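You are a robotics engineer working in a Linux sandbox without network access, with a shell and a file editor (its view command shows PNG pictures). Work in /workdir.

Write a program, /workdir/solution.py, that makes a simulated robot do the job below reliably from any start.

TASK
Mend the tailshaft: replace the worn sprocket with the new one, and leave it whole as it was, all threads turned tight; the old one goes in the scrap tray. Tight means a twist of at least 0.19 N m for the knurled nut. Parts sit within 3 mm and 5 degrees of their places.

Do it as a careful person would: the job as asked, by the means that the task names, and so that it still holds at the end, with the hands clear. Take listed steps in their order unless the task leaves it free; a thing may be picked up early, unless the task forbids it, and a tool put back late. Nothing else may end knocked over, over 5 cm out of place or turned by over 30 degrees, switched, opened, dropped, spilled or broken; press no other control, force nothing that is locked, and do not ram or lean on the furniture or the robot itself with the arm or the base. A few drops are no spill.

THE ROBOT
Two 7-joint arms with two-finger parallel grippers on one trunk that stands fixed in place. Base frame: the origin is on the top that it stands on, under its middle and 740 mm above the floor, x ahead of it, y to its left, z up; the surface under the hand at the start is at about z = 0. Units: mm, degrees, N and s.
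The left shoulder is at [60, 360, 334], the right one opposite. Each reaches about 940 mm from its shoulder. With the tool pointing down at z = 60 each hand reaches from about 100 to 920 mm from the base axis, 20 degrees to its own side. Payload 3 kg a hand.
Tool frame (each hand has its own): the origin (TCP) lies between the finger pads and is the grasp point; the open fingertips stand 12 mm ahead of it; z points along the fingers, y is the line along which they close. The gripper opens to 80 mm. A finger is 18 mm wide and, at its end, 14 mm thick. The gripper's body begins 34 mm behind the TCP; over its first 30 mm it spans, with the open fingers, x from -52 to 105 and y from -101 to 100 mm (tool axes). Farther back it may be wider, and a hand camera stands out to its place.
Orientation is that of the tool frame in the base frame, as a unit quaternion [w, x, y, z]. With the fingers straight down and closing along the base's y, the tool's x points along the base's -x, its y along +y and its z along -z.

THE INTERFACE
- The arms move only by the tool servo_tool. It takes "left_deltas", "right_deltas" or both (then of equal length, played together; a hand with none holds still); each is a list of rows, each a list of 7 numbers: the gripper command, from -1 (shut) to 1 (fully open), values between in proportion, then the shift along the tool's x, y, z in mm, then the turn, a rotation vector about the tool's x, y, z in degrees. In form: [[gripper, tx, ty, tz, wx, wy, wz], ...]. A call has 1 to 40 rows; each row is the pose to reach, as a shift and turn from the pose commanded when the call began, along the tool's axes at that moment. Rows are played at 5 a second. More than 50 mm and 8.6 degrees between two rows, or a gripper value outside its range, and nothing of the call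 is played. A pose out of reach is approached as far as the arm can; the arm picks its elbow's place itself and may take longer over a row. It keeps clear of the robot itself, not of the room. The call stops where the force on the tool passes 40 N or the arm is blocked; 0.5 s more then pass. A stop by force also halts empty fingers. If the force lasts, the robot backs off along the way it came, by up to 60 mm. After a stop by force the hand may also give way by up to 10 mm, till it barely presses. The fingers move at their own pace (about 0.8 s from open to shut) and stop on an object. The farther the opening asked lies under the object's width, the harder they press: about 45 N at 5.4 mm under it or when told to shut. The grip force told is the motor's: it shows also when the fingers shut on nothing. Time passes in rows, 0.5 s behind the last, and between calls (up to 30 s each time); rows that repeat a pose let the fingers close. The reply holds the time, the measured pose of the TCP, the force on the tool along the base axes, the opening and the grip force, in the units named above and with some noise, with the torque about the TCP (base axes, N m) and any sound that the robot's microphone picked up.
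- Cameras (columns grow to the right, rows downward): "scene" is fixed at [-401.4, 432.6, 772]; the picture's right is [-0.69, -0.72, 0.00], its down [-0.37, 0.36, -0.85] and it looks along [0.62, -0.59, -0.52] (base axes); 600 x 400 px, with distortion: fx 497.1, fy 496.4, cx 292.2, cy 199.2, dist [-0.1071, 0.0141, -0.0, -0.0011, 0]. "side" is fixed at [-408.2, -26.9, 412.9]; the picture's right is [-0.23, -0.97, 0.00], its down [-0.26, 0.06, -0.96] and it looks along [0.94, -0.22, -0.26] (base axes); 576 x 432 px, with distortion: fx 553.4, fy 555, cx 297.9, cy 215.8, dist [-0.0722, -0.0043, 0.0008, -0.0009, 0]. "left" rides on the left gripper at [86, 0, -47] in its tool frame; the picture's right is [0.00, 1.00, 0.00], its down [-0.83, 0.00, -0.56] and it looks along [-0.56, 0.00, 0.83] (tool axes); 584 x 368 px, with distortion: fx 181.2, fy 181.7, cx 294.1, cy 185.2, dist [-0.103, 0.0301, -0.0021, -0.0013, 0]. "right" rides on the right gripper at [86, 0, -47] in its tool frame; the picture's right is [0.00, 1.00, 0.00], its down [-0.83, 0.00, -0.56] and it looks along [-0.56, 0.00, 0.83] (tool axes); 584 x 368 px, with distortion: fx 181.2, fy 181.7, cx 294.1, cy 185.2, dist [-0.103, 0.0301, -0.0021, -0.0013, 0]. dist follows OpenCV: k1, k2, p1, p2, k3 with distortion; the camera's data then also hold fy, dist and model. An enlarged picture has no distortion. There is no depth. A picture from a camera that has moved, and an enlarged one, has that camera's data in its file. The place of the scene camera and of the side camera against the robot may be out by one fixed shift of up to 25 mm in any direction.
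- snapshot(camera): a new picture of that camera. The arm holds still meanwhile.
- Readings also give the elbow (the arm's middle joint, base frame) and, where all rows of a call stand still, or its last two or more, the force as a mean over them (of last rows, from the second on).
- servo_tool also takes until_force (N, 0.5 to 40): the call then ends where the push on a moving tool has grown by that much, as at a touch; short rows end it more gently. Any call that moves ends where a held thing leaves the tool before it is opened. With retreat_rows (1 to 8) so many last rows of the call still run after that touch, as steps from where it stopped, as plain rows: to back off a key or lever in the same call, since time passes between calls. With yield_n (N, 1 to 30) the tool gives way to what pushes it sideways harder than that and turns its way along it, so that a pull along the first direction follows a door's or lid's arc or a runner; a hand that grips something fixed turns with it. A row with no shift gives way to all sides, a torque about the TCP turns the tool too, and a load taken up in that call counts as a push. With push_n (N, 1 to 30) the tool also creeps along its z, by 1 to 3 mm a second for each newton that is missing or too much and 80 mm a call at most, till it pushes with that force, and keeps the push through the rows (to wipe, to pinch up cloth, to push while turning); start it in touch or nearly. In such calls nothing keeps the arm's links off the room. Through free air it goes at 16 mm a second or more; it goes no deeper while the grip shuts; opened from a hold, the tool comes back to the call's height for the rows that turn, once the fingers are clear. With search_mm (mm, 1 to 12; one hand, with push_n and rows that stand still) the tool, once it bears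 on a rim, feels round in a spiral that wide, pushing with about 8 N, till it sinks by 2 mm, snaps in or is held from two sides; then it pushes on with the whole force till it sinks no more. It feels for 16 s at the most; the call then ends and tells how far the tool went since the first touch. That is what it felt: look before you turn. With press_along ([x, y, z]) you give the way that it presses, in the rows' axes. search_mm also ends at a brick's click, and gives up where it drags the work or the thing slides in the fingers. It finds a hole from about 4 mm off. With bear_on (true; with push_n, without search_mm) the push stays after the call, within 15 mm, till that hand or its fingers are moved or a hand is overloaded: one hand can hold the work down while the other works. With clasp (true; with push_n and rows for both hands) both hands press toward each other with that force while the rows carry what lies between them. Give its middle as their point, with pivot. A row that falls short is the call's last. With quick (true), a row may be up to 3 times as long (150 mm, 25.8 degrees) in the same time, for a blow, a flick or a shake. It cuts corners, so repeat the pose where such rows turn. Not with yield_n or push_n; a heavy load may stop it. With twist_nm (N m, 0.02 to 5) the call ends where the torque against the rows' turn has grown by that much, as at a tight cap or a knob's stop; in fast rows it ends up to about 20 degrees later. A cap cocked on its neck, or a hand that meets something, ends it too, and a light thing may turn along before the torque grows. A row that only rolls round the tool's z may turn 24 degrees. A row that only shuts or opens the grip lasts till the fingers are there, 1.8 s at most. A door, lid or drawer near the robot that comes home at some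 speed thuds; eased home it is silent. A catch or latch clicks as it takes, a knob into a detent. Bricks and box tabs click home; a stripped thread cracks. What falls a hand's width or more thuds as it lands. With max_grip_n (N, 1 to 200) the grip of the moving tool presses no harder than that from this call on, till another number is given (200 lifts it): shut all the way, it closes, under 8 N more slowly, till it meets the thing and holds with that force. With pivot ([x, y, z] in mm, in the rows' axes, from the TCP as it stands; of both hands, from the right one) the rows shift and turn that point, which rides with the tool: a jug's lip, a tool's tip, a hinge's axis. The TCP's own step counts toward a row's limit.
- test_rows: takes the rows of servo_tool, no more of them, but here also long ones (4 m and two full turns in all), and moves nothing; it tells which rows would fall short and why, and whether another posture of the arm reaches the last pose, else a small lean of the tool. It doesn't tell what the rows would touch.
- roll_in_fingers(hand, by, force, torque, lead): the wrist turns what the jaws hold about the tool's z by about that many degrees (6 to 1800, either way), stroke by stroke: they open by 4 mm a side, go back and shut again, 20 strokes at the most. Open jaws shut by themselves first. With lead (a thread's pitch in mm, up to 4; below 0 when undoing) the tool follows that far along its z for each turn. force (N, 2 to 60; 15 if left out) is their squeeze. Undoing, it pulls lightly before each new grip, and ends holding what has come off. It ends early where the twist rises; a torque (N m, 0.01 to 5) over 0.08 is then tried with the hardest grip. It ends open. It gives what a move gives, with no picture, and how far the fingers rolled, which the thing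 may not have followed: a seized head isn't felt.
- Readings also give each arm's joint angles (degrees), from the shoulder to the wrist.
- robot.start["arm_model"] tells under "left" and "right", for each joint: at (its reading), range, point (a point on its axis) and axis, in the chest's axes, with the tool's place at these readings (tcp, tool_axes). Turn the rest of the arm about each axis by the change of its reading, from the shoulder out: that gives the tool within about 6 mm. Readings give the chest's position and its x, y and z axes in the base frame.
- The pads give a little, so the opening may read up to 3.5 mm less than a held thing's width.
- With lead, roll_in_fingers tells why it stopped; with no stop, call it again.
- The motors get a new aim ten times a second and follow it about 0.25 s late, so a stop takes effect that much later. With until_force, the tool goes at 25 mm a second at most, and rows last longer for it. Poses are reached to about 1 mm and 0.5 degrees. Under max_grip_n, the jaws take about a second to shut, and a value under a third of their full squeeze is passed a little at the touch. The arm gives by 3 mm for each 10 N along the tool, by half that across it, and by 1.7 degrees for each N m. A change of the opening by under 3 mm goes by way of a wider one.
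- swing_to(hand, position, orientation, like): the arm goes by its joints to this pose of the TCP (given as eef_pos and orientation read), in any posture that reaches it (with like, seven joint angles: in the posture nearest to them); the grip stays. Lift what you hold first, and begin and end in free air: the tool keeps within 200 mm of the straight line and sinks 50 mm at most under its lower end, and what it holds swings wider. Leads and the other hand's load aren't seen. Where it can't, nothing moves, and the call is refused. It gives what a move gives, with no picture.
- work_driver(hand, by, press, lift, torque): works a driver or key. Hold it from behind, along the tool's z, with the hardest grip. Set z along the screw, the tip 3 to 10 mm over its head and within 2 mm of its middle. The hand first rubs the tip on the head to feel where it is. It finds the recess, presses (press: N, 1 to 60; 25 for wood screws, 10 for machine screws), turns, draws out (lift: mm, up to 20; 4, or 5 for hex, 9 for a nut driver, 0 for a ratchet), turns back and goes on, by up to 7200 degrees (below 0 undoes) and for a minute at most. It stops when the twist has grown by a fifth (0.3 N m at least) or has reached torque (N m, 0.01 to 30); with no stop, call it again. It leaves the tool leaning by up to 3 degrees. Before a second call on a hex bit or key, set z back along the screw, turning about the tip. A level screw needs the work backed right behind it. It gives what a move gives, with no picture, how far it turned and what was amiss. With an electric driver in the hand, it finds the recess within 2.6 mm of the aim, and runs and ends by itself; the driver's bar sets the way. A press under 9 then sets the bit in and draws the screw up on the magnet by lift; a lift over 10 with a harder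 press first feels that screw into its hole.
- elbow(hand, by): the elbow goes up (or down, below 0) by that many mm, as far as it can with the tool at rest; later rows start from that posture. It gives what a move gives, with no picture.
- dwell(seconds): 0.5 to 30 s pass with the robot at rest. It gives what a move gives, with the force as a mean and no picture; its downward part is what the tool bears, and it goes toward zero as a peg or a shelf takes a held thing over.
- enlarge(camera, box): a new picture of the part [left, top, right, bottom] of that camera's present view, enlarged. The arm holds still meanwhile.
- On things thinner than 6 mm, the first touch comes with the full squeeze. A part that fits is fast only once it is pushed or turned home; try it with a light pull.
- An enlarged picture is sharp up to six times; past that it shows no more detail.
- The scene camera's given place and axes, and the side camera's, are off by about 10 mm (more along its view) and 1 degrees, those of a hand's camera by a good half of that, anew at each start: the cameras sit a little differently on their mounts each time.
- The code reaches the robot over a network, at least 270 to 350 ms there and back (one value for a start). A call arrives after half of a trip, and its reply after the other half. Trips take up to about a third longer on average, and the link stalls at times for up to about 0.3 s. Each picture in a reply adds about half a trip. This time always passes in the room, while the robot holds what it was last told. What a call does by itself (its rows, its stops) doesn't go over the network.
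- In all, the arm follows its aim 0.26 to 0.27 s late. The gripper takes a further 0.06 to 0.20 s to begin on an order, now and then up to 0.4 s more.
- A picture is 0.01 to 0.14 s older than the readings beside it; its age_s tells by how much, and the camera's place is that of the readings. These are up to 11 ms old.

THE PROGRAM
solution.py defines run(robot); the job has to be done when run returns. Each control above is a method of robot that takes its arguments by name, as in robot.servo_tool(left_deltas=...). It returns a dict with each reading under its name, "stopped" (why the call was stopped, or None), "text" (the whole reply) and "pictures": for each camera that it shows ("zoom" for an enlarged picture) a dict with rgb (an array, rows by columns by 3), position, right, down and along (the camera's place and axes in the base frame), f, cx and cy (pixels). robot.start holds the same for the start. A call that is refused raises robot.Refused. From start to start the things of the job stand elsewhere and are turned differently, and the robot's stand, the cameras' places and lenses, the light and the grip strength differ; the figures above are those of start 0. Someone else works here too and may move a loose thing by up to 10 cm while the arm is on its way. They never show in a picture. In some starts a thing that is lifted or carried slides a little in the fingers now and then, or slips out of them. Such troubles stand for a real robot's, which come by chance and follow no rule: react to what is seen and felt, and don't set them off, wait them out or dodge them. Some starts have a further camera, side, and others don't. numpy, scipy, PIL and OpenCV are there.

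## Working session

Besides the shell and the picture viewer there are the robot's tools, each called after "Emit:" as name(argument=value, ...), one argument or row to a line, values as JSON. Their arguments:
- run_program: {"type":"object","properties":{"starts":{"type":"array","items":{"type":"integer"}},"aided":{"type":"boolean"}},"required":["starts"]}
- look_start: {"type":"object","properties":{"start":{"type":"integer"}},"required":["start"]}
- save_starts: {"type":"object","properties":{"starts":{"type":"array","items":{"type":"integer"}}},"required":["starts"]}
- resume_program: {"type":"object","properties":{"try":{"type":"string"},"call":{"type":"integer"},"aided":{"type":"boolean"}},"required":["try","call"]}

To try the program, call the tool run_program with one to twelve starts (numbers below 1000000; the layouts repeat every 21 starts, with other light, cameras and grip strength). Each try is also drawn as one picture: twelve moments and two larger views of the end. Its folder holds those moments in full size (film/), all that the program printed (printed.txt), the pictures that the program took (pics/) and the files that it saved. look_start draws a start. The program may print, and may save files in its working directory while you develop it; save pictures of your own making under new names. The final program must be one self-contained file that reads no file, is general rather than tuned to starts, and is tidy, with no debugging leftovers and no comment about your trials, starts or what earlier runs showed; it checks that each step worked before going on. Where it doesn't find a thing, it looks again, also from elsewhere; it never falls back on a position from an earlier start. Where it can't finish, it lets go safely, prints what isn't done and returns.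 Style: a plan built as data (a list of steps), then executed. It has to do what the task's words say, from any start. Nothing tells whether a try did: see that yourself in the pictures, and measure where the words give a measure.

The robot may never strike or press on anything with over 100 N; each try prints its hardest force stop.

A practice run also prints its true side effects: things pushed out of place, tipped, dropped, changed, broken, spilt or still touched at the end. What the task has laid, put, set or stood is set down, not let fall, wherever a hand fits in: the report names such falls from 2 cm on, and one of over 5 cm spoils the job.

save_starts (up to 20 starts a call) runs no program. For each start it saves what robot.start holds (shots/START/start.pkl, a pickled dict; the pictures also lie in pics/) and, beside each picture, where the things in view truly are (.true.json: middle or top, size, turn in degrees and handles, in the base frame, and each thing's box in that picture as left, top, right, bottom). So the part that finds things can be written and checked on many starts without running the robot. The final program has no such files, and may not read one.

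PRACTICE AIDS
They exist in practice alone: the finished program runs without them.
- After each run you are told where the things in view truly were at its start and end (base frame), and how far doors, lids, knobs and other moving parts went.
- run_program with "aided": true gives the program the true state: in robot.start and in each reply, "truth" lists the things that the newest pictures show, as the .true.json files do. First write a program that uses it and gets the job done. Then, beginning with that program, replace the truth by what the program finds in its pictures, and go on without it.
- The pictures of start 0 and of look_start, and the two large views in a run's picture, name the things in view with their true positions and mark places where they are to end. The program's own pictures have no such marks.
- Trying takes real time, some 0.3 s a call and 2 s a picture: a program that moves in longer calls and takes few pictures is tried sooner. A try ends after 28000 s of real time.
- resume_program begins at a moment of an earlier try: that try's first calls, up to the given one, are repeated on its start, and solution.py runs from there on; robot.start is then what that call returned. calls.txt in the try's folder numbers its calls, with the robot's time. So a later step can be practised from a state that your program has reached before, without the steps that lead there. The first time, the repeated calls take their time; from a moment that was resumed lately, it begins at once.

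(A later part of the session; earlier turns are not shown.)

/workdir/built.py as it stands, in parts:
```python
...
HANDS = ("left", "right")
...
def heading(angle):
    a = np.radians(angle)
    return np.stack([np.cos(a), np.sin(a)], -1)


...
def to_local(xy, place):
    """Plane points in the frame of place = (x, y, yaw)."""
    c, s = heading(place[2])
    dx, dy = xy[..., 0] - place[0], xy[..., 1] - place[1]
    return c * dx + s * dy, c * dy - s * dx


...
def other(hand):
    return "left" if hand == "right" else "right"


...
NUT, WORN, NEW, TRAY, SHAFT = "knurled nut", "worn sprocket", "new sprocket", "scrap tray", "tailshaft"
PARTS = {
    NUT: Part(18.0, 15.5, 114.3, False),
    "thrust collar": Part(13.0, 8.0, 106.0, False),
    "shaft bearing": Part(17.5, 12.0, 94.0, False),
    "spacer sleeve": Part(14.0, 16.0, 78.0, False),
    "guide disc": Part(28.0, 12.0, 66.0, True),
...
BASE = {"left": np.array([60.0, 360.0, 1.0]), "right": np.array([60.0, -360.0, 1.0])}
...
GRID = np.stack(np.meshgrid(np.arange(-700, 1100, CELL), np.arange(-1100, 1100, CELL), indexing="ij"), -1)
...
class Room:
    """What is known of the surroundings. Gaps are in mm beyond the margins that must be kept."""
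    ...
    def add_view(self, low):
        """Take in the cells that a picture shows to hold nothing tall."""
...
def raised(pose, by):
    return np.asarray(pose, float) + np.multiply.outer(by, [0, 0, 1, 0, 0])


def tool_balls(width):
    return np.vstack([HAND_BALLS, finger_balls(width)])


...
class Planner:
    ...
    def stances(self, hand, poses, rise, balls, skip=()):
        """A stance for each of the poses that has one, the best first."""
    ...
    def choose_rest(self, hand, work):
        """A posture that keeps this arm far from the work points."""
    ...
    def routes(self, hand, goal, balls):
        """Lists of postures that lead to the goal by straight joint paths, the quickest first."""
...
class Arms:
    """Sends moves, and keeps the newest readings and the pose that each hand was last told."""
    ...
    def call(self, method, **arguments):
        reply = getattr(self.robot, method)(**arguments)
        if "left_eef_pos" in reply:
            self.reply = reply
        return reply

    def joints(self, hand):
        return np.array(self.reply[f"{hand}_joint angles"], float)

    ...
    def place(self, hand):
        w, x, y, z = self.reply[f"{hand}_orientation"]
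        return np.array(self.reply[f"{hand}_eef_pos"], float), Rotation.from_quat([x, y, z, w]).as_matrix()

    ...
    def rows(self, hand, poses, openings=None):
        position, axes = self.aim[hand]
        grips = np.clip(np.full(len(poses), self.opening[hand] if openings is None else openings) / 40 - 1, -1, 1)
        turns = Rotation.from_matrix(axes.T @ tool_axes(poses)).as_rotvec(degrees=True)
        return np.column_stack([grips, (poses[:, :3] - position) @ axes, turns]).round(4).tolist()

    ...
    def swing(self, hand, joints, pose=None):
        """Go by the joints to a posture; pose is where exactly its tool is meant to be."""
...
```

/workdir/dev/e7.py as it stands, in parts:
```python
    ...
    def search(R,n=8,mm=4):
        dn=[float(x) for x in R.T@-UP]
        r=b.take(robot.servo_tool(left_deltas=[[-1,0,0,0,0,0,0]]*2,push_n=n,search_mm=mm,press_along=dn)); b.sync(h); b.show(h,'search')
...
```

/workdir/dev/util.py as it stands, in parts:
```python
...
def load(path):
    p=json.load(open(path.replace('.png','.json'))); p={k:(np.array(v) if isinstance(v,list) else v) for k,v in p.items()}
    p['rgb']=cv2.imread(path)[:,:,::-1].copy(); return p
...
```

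View /workdir/viz/a.png

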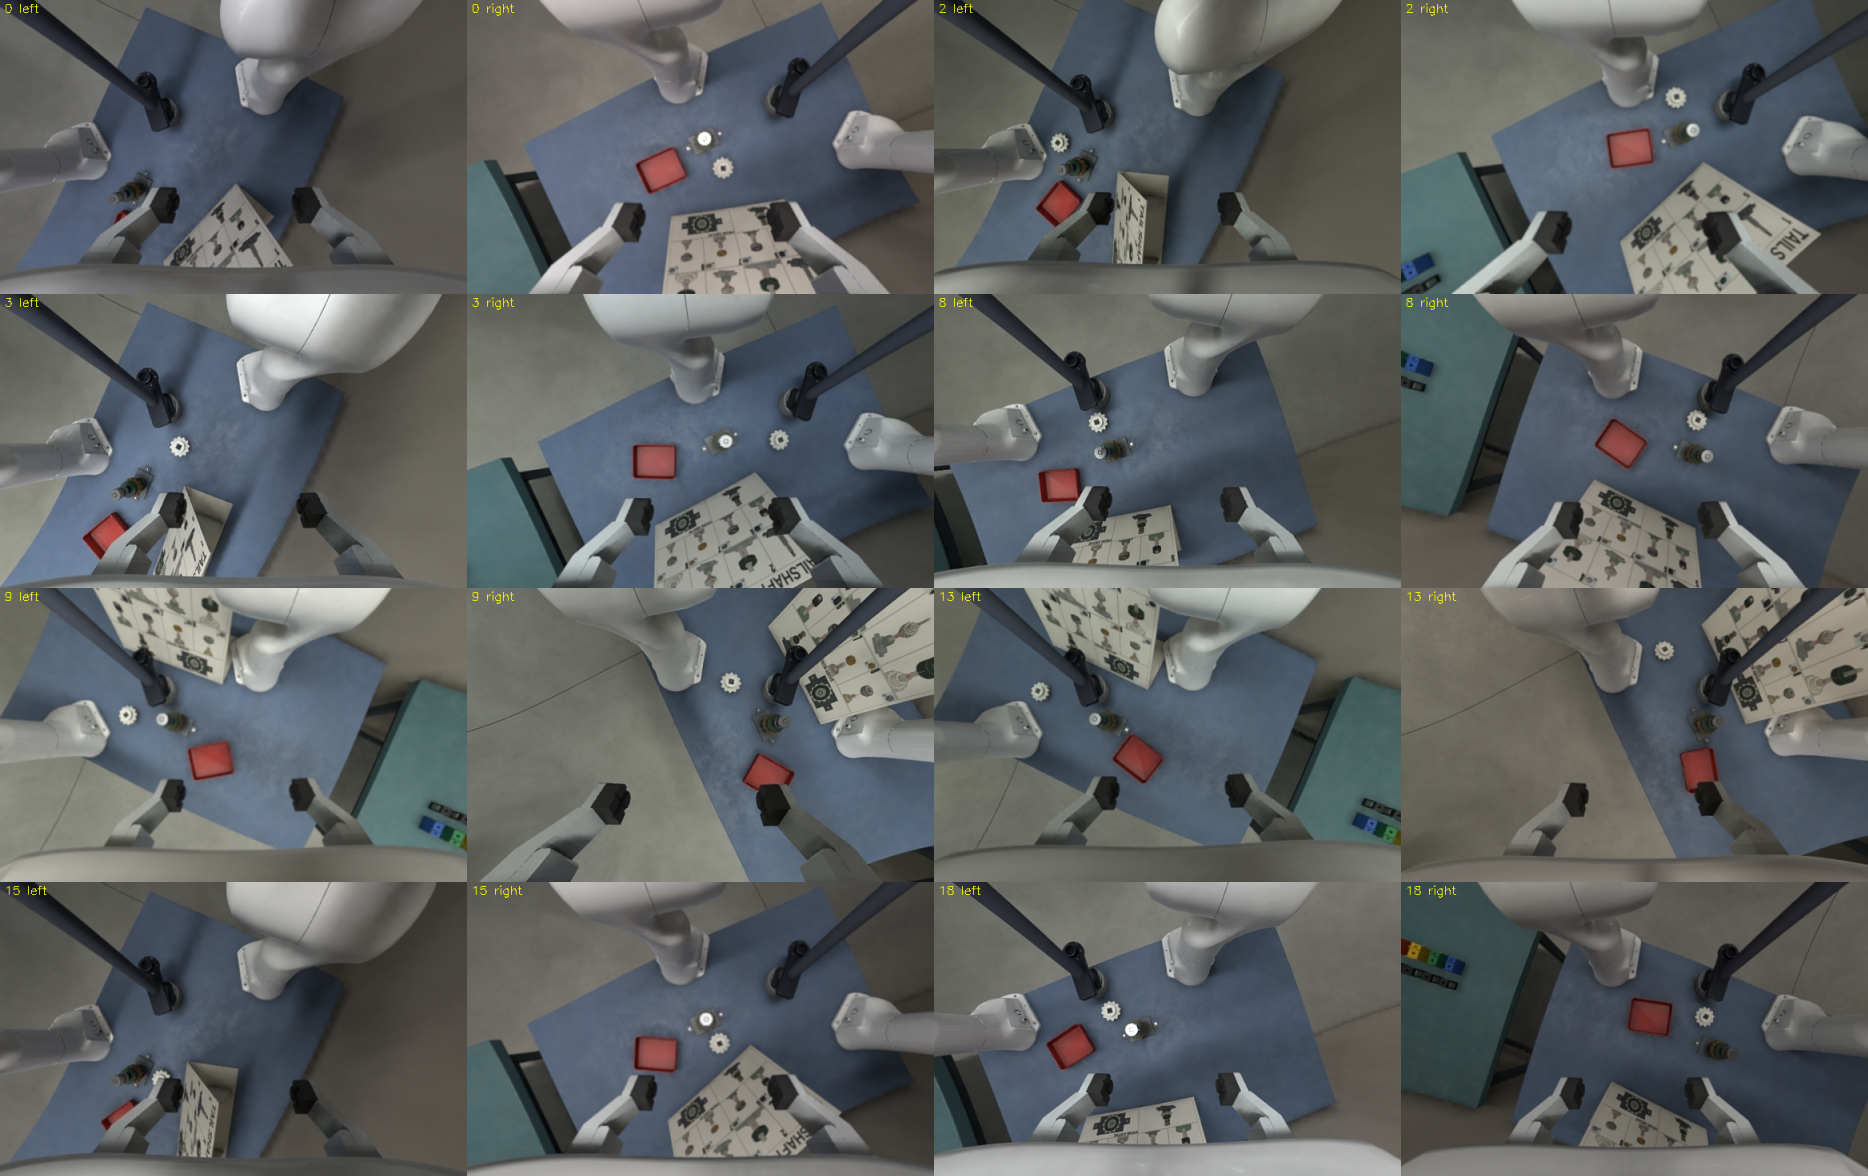

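```bash
cd /workdir; python3 - <<'EOF'
import pickle,numpy as np
np.set_printoptions(precision=2,suppress=True)
for s in (0,2,9,13,18):
    L=pickle.load(open(f'data/survey_{s}.pkl','rb'))
    for e in L:
        if e['tag']=='survey':
            p=e['pic']; t,R=e['tool']; print(s,e['hand'],p['f'],p['cx'],p['cy'],(p['position']-t)@R,p['along']@R)
EOF
cat > dev/xlib.py <<'EOF'


import pickle, time, re
np.set_printoptions(precision=1,suppress=True,linewidth=160)
LOG=open('log.txt','w')
def say(*a): print(*a,file=LOG,flush=True)
def proj_(p, X):
    d=np.asarray(X,float)-p['position']
    x,y,z=d@p['right'],d@p['down'],d@p['along']
    x,y=x/z,y/z
    if p.get('dist') is not None:
        k1,k2,p1,p2,k3=p['dist']; r2=x*x+y*y; k=1+k1*r2+k2*r2*r2+k3*r2**3
        x,y=x*k+2*p1*x*y+p2*(r2+2*x*x), y*k+p1*(r2+2*y*y)+2*p2*x*y
    return p['cx']+p['f']*x, p['cy']+p.get('fy',p['f'])*y
class X:
    def __init__(s,robot):
        s.arms=Arms(robot); s.room=Room({h:s.arms.joints(h) for h in HANDS}); s.pl=Planner(s.room,s.arms); s.log=[]; s.wide={}
    def know(s,S,yaw,L,tray,new):
        x,y=to_local(GRID,(*S,yaw)); low=(x>-650)&(x<630)&(y>-280)&(y<570)
        x,y=to_local(GRID,L); low&=~((abs(x)<215)&(abs(y)<102)); s.room.add_view(low)
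        s.room.places[SHAFT]=np.array([*S,0,yaw])
        for n,p in PARTS.items(): s.room.places[n]=np.array([*S,p.seat,yaw])
        s.room.places[NEW]=np.array([*new[:2],0,new[2]]); s.room.places[TRAY]=np.array([*tray[:2],0,tray[2]])
    def rest(s,h):
        S=s.room.places[SHAFT][:2]
        s.pl.choose_rest(h,np.array([[*S,200],[*S,450],[*((S+BASE[other(h)][:2])/2),550],[0,0,300]])); s.to(h,s.pl.rest[h])
    def to(s,h,q,pose=None,balls=None):
        for route in s.pl.routes(h,q,tool_balls(80) if balls is None else balls):
            ok=all(s.arms.swing(h,k,pose if k is route[-1] else None) for k in route)
            if not ok: say('swing failed',s.arms.reply['stopped'])
            return ok
        say('no route')
    def go(s,h,poses,rise=0,skip=()):
        f=s.pl.stances(h,np.atleast_2d(np.array(poses,float)),rise,tool_balls(80),skip)
        if not f: say('no stance',poses); return None
        return f[0] if s.to(h,f[0].joints,raised(f[0].pose,rise)) else None
    def pic(s,h,at=None,half=50,tag=''):
        a=s.arms
        if at is None: r=a.call('snapshot',camera=h); p=r['pictures'][h]; s.wide[h]=(p,a.place(h))
        else:
            p,(t0,R0)=s.wide[h]; t,R=a.place(h); M=R@R0.T; p=dict(p,position=t+M@(p['position']-t0),**{k:M@p[k] for k in('right','down','along')})
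            u,v=proj_(p,at); hv=max(31,p['f']*half/np.linalg.norm(np.array(at)-p['position'])); hu=hv*584/368
            u=np.clip(u,hu,584-hu); v=np.clip(v,hv,368-hv)
            r=a.call('enlarge',camera=h,box=[int(u-hu),int(v-hv),int(u+hu),int(v+hv)]); p=r['pictures']['zoom']
        s.log.append(dict(hand=h,tag=tag,pic=p,truth=r.get('truth'),joints={k:a.joints(k) for k in HANDS},tool=a.place(h))); return p
    def save(s): pickle.dump(s.log,open('log.pkl','wb'))
EOF
cat > dev/e10.py <<'EOF'
def run(robot):
    x=X(robot); a=x.arms; S=np.array([215.,-100]); x.know(S,-90,(548,-15,-92),(276,-343,-110),(200,51,-117))
    x.rest('right'); h='left'; x.go(h,[[260,180,440,180,34]]); x.pic(h,tag='survey')
    for az,tilt,z in ((90,0,175),(180,0,175),(270,0,175),(0,0,175),(180,45,175),(120,45,175),(240,45,175),(180,30,300)):
        if x.go(h,[[*S,z,az,tilt]]): x.pic(h,[*S,125],35,tag='nut')
    for pose in ([150,0,260,180,60],[120,100,200,225,65],[30,170,200,270,50],[230,130,110,215,80],[170,160,120,250,75]):
        if x.go(h,[pose]): x.pic(h,[10,0,70],110,tag='mast')
    for pose in ([220,230,200,135,50],[120,170,250,90,45]):
        if x.go(h,[pose]): x.pic(h,tag='base')
    first=True
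    for bearing in (0,45,90):
      for z in (35,130,300):
        for rel,tilt in ((180,0),(135,0),(90,0),(0,0),(180,45),(135,45),(90,45),(0,20)):
            if bearing==90 and (z!=35): continue
            az=bearing+rel; u=heading(bearing)
            if rel==0: az=bearing
            start=np.array([*(215*u),max(z,200)+20,az,tilt]) if bearing==0 else np.array([*(190*u),max(z,200)+40,az,tilt])
            keep=dict(x.room.places); ok=x.go(h,[start]); 
            if not ok: continue
            rs=np.linspace(190,50,36); poses=np.array([[*(r*u),z,az,tilt] for r in rs])
            r=a.call('test_rows',left_deltas=a.rows(h,poses)); t=[l for l in r['text'].split('\n') if 'short' in l or 'posture' in l or 'lean' in l]
            m=re.search(r'rows? (\d+)',t[0]) if t else None
            say('probe',bearing,z,az,tilt,'r',rs[int(m.group(1))-1] if m else None,'q',a.joints(h).round().astype(int).tolist(),'|',' '.join(t)[:(600 if first else 150)]); first=False
    x.save()
EOF
cat built.py dev/xlib.py dev/e10.py > solution.py
```

```text
0 left 181.2 294.1 185.2 [ 86.24  -0.24 -46.28] [-0.56  0.    0.83]
0 right 181.2 294.1 185.2 [ 84.15   0.07 -48.08] [-0.56  0.    0.83]
2 left 181.2 294.1 185.2 [ 85.93  -1.16 -46.75] [-0.56  0.    0.83]
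2 right 181.2 294.1 185.2 [ 84.99   1.02 -46.99] [-0.56  0.    0.83]
9 left 181.2 294.1 185.2 [ 86.04  -0.48 -46.89] [-0.56  0.    0.83]
9 right 181.2 294.1 185.2 [ 84.78   0.45 -47.97] [-0.56  0.    0.83]
13 left 181.2 294.1 185.2 [ 85.36  -1.08 -47.43] [-0.56  0.    0.83]
13 right 181.2 294.1 185.2 [ 85.64   0.94 -47.03] [-0.56 -0.    0.83]
18 left 181.2 294.1 185.2 [ 85.11   0.84 -47.31] [-0.56 -0.    0.83]
18 right 181.2 294.1 185.2 [ 86.13  -0.48 -46.72] [-0.56 -0.    0.83]
```

Emit:
run_program(
  starts=[5],
  aided=true,
)

```text
start 5: the program ran to its end; ended at 171 s after 100 calls; force stops 0; side effects: none; picture: runs/015_start5/film.png
truly, at the start (base frame, mm): guide disc middle [215.0, -100.0, 32.0], turned -90.0 degrees; new sprocket middle [200.0, 51.0, 14.0], turned -117.0 degrees; guide disc middle [215.0, -100.0, 72.0], turned -90.0 degrees; spacer sleeve middle [215.0, -100.0, 86.0], turned -90.0 degrees; shaft bearing middle [215.0, -100.0, 100.0], turned -90.0 degrees; thrust collar middle [215.0, -100.0, 110.0], turned -90.0 degrees; knurled nut middle [215.0, -100.0, 122.0], turned -90.0 degrees; worn sprocket middle [215.0, -100.0, 52.0], turned -90.0 degrees; scrap tray top [276.0, -343.0, 4.0], turned -110.0 degrees; leaflet middle [548.0, -15.0, 133.0], turned -92.0 degrees; scrap tray middle [276.0, -343.0, 15.0], turned -110.0 degrees
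truly, at the end (base frame, mm): guide disc middle [215.0, -100.0, 32.0], turned -90.0 degrees; new sprocket middle [200.0, 51.0, 14.0], turned -117.0 degrees; guide disc middle [215.0, -100.0, 72.0], turned -90.0 degrees; spacer sleeve middle [215.0, -100.0, 86.0], turned -90.0 degrees; shaft bearing middle [215.0, -100.0, 100.0], turned -90.0 degrees; thrust collar middle [215.0, -100.0, 110.0], turned -90.0 degrees; knurled nut middle [215.0, -100.0, 122.0], turned -90.0 degrees; worn sprocket middle [215.0, -100.0, 52.0], turned -90.0 degrees; scrap tray top [276.0, -343.0, 4.0], turned -110.0 degrees
```

```bash
cd /workdir; cp runs/015_start5/log.pkl data/mast5.pkl; grep -v '^no stance' runs/015_start5/log.txt | head -1;  grep -v '^no stance' runs/015_start5/log.txt | sed 's/left hand would fall short//' | cut -c1-190; grep -c 'no stance' runs/015_start5/log.txt
```

```text
probe 0 35 180 0 r 130.0 q [65, -17, 2, 155, 1, 41, 66] | left hand would fall short: row 16, 17, 18, 19, 20, 21, 22, 23, 24, 25, 26, 27, 28, 29, 30, 31, 32, 33, 34, 35, 36 (row 16: the arm would meet the robot's body; short by 4.0 mm and 0.0 degrees; no clear posture reaches the last pose from here)
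probe 0 35 180 0 r 130.0 q [65, -17, 2, 155, 1, 41, 66] | : row 16, 17, 18, 19, 20, 21, 22, 23, 24, 25, 26, 27, 28, 29, 30, 31, 32, 33, 34, 35, 36 (row 16: the arm would meet the robot's bod
probe 0 35 135 0 r 86.0 q [67, -17, 0, 155, 0, 41, 22] | : row 27, 28, 29, 30, 31, 32, 33, 34, 35, 36 (row 27: the arm would meet the robot's body; short by 4.0 mm and 0.0 degrees; 
probe 0 35 90 0 r 130.0 q [67, -17, 0, 155, 0, 41, -24] | : row 16, 17, 18, 19, 20, 21, 22, 23, 24, 25, 26, 27, 28, 29, 30, 31, 32, 33, 34, 35, 36 (row 16: the arm would meet the rob
probe 0 35 0 0 r 82.0 q [68, -17, -1, 155, 0, 42, -113] | : row 28, 29, 30, 31, 32, 33, 34, 35, 36 (row 28: the arm would meet the robot's body; short by 4.0 mm and 0.0 degrees; no c
probe 0 35 180 45 r None q [-42, -34, 88, 135, 56, 99, 14] | 
probe 0 35 135 45 r 90.0 q [13, 14, 49, 125, 4, 89, 19] | : row 26, 27, 28, 29, 30, 31, 32, 33, 34, 35, 36 (row 26: the arm would meet the robot's body; short by 6.0 mm and 0.0 degre
probe 0 35 90 45 r 122.0 q [40, 11, 34, 124, -16, 91, -8] | : row 18, 19, 20, 21, 22, 23, 24, 25, 26, 27, 28, 29, 30, 31, 32, 33, 34, 35, 36 (row 18: the arm would meet the robot's bod
probe 0 35 0 20 r 106.0 q [99, -21, -28, 158, -45, 43, -75] | : row 22, 23, 24, 25, 26, 27, 28, 29, 30, 31, 32, 33, 34, 35, 36 (row 22: the arm would meet the robot's body; short by 3.0 
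probe 0 130 180 0 r 102.0 q [67, -17, 0, 155, 0, 42, 67] | : row 23, 24, 25, 26, 27, 28, 29, 30, 31, 32, 33, 34, 35, 36 (row 23: the arm would meet the robot's body; short by 5.0 mm a
probe 0 130 135 0 r None q [66, -17, 0, 155, 0, 42, 21] | 
probe 0 130 90 0 r 98.0 q [67, -17, 0, 155, 0, 42, -23] | : row 24, 25, 26, 27, 28, 29, 30, 31, 32, 33, 34, 35, 36 (row 24: the arm would meet the robot's body; short by 5.0 mm and 0
probe 0 130 0 0 r 50.0 q [68, -17, -1, 155, -1, 42, -113] | : row 36 (row 36: the arm would meet the robot's body; short by 6.0 mm and 0.0 degrees; no clear posture reaches the last po
probe 0 130 180 45 r None q [-42, -35, 88, 135, 56, 99, 14] | 
probe 0 130 135 45 r None q [14, 14, 49, 124, 4, 89, 19] | 
probe 0 130 90 45 r 86.0 q [40, 11, 34, 124, -16, 91, -8] | : row 27, 28, 29, 30, 31, 32, 33, 34, 35, 36 (row 27: the arm would meet the robot's body; short by 5.0 mm and 0.0 degrees; 
probe 0 130 0 20 r 82.0 q [99, -20, -29, 157, -44, 43, -75] | : row 28, 29, 30, 31, 32, 33, 34, 35, 36 (row 28: the arm would meet the robot's body; short by 6.0 mm and 0.0 degrees; no c
probe 0 300 180 0 r 66.0 q [71, -27, -4, 148, -2, 59, 69] | : row 32, 33, 34, 35, 36 (row 32: the arm would meet the robot's body; short by 3.0 mm and 0.0 degrees; no clear posture rea
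probe 0 300 135 0 r None q [66, -27, 0, 148, 1, 59, 21] | 
probe 0 300 90 0 r 62.0 q [66, -27, 0, 148, 0, 59, -24] | : row 33, 34, 35, 36 (row 33: the arm would meet the robot's body; short by 4.0 mm and 0.0 degrees; no clear posture reaches
probe 0 300 0 0 r None q [67, -27, 0, 148, 0, 59, -113] | 
probe 0 300 180 45 r None q [49, -9, 1, 133, 33, 89, 40] | 
probe 0 300 135 45 r None q [72, 2, -12, 118, 12, 104, 13] | 
probe 0 300 90 45 r 50.0 q [54, 2, 19, 118, -12, 104, -14] | : row 36 (row 36: the arm would meet the robot's body; short by 3.0 mm and 0.0 degrees; no clear posture reaches the last po
probe 0 300 0 20 r None q [74, -30, 0, 152, -24, 54, -92] | 
probe 45 35 180 45 r 90.0 q [28, -31, 19, 164, 38, 87, 25] | : row 26, 27, 28, 29, 30, 31, 32, 33, 34, 35, 36 (row 26: the arm would meet the robot's body; short by 6.0 mm and 0.0 degre
probe 45 35 135 45 r 126.0 q [53, -18, 9, 153, 13, 89, 10] | : row 17, 18, 19, 20, 21, 22, 23, 24, 25, 26, 27, 28, 29, 30, 31, 32, 33, 34, 35, 36 (row 17: the arm would meet the robot's
probe 45 35 45 20 r 106.0 q [146, -80, -58, 165, -58, 108, -2] | : row 22, 23, 24, 25, 26, 27, 28, 29, 30, 31, 32, 33, 34, 35, 36 (row 22: the arm would meet the robot's body; short by 7.0 
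probe 45 130 180 45 r None q [51, -30, -5, 164, 30, 80, 34] | 
probe 45 130 135 45 r 66.0 q [64, -18, -3, 153, 11, 89, 12] | : row 32, 33, 34, 35, 36 (row 32: the arm would meet the robot's body; short by 6.0 mm and 0.0 degrees; no clear posture rea
probe 45 130 45 20 r 86.0 q [146, -81, -58, 165, -58, 109, -2] | : row 27, 28, 29, 30, 31, 32, 33, 34, 35, 36 (row 27: the arm would meet the robot's body; short by 4.0 mm and 0.0 degrees; 
probe 45 300 180 45 r None q [45, -40, 0, 156, 30, 98, 39] | 
probe 45 300 135 45 r None q [63, -27, -2, 144, 11, 106, 15] | 
probe 45 300 45 20 r None q [142, -72, -41, 155, -42, 112, -9] | 
26
```

```bash
cd /workdir; python3 - <<'EOF'
import pickle,numpy as np,cv2
np.set_printoptions(precision=2,suppress=True)
L=pickle.load(open('data/mast5.pkl','rb')); ims=[]
for i,e in enumerate(L):
    p=e['pic']; t,R=e['tool']; print(i,e['tag'],t,(p['position']-t)@R,(p['along']@R).round(4).tolist(),(p['right']@R).round(4).tolist())
    im=cv2.resize(p['rgb'][:,:,::-1],(467,294),interpolation=cv2.INTER_AREA); cv2.putText(im,f"{i} {e['tag']}",(5,15),0,0.5,(0,255,255)); ims.append(im)
ims+=[ims[0]*0]*4
cv2.imwrite('viz/a.png',np.vstack([np.hstack(ims[i:i+4]) for i in range(0,len(L),4)]))
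EOF
```

```text
0 survey [260.  180.2 439.6] [ 85.1   -0.71 -47.84] [-0.561, 0.0021, 0.8278] [0.0004, 1.0, -0.0024]
1 nut [214.7 -99.9 174.9] [ 85.4    1.45 -46.6 ] [-0.5609, -0.0021, 0.8279] [-0.0013, 1.0, 0.0018]
2 nut [ 215.  -100.1  174.9] [ 84.8   -0.22 -47.  ] [-0.5608, -0.0013, 0.828] [-0.0017, 1.0, 0.0003]
3 nut [ 214.5 -100.1  175.3] [ 86.04  -0.86 -46.83] [-0.563, -0.0007, 0.8264] [-0.0011, 1.0, 0.0]
4 nut [214.8 -99.8 174.6] [ 86.91   0.23 -46.87] [-0.5625, -0.0003, 0.8268] [-0.0009, 1.0, -0.0003]
5 nut [ 214.8 -100.   175.4] [ 84.81  -0.1  -47.69] [-0.5614, -0.0014, 0.8276] [-0.0027, 1.0, -0.0001]
6 nut [215.  -99.7 175. ] [ 84.9    0.77 -47.36] [-0.5638, -0.0021, 0.826] [-0.0016, 1.0, 0.0014]
7 nut [215.4 -99.8 174.5] [ 85.48  -0.47 -46.94] [-0.5626, -0.0, 0.8267] [-0.0015, 1.0001, -0.0011]
8 nut [215.  -99.3 299.8] [ 85.03  -0.96 -47.43] [-0.5608, 0.0, 0.828] [0.0009, 1.0, 0.0005]
9 mast [150.1  -0.4 260.3] [ 84.83  -0.77 -47.86] [-0.5614, 0.0021, 0.8275] [0.0004, 1.0, -0.0023]
10 mast [229.7 129.5 110. ] [ 85.29  -0.51 -47.73] [-0.5642, 0.0008, 0.8256] [0.0023, 1.0, 0.0006]
11 base [219.9 229.6 199.7] [ 85.29   0.28 -47.48] [-0.5635, 0.0003, 0.8261] [0.0025, 1.0, 0.0014]
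12 base [119.7 169.8 249.7] [ 85.34   1.15 -47.96] [-0.5614, -0.004, 0.8275] [0.0007, 1.0, 0.0055]
```

View /workdir/viz/a.png

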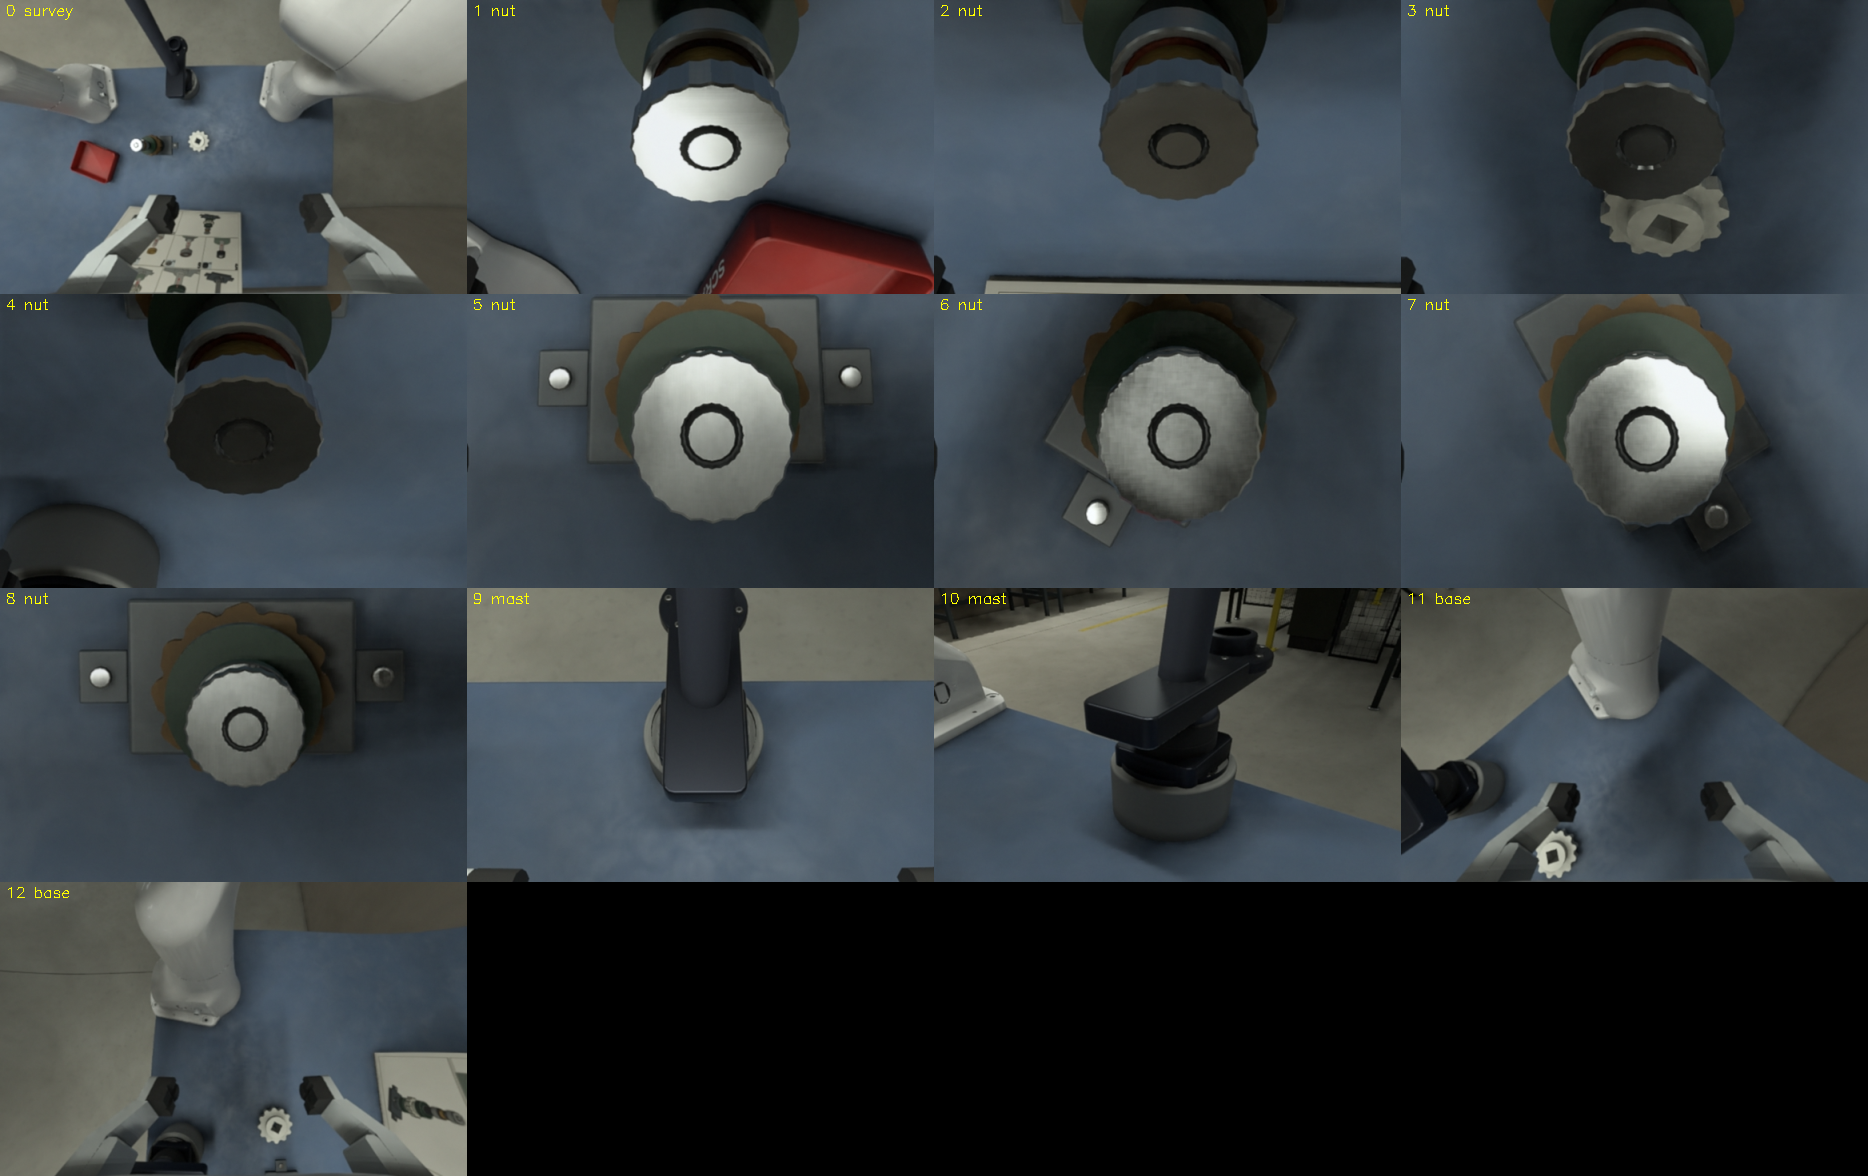

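```bash
cd /workdir; ls; cat build.sh; wc -l src/*
```

```text
build.sh
built.py
data
dev
grid.py
mont.py
pics
runs
shots
solution.py
src
start0
tools_list.py
viz
#!/bin/sh
cd /workdir && cat src/*.py > built.py && python3 -c "import ast;ast.parse(open('/workdir/built.py').read())" && wc -l built.py
   54 src/10_head.py
   60 src/15_parts.py
  148 src/20_arm.py
  152 src/30_room.py
  152 src/40_plan.py
   82 src/50_motion.py
  648 total
```

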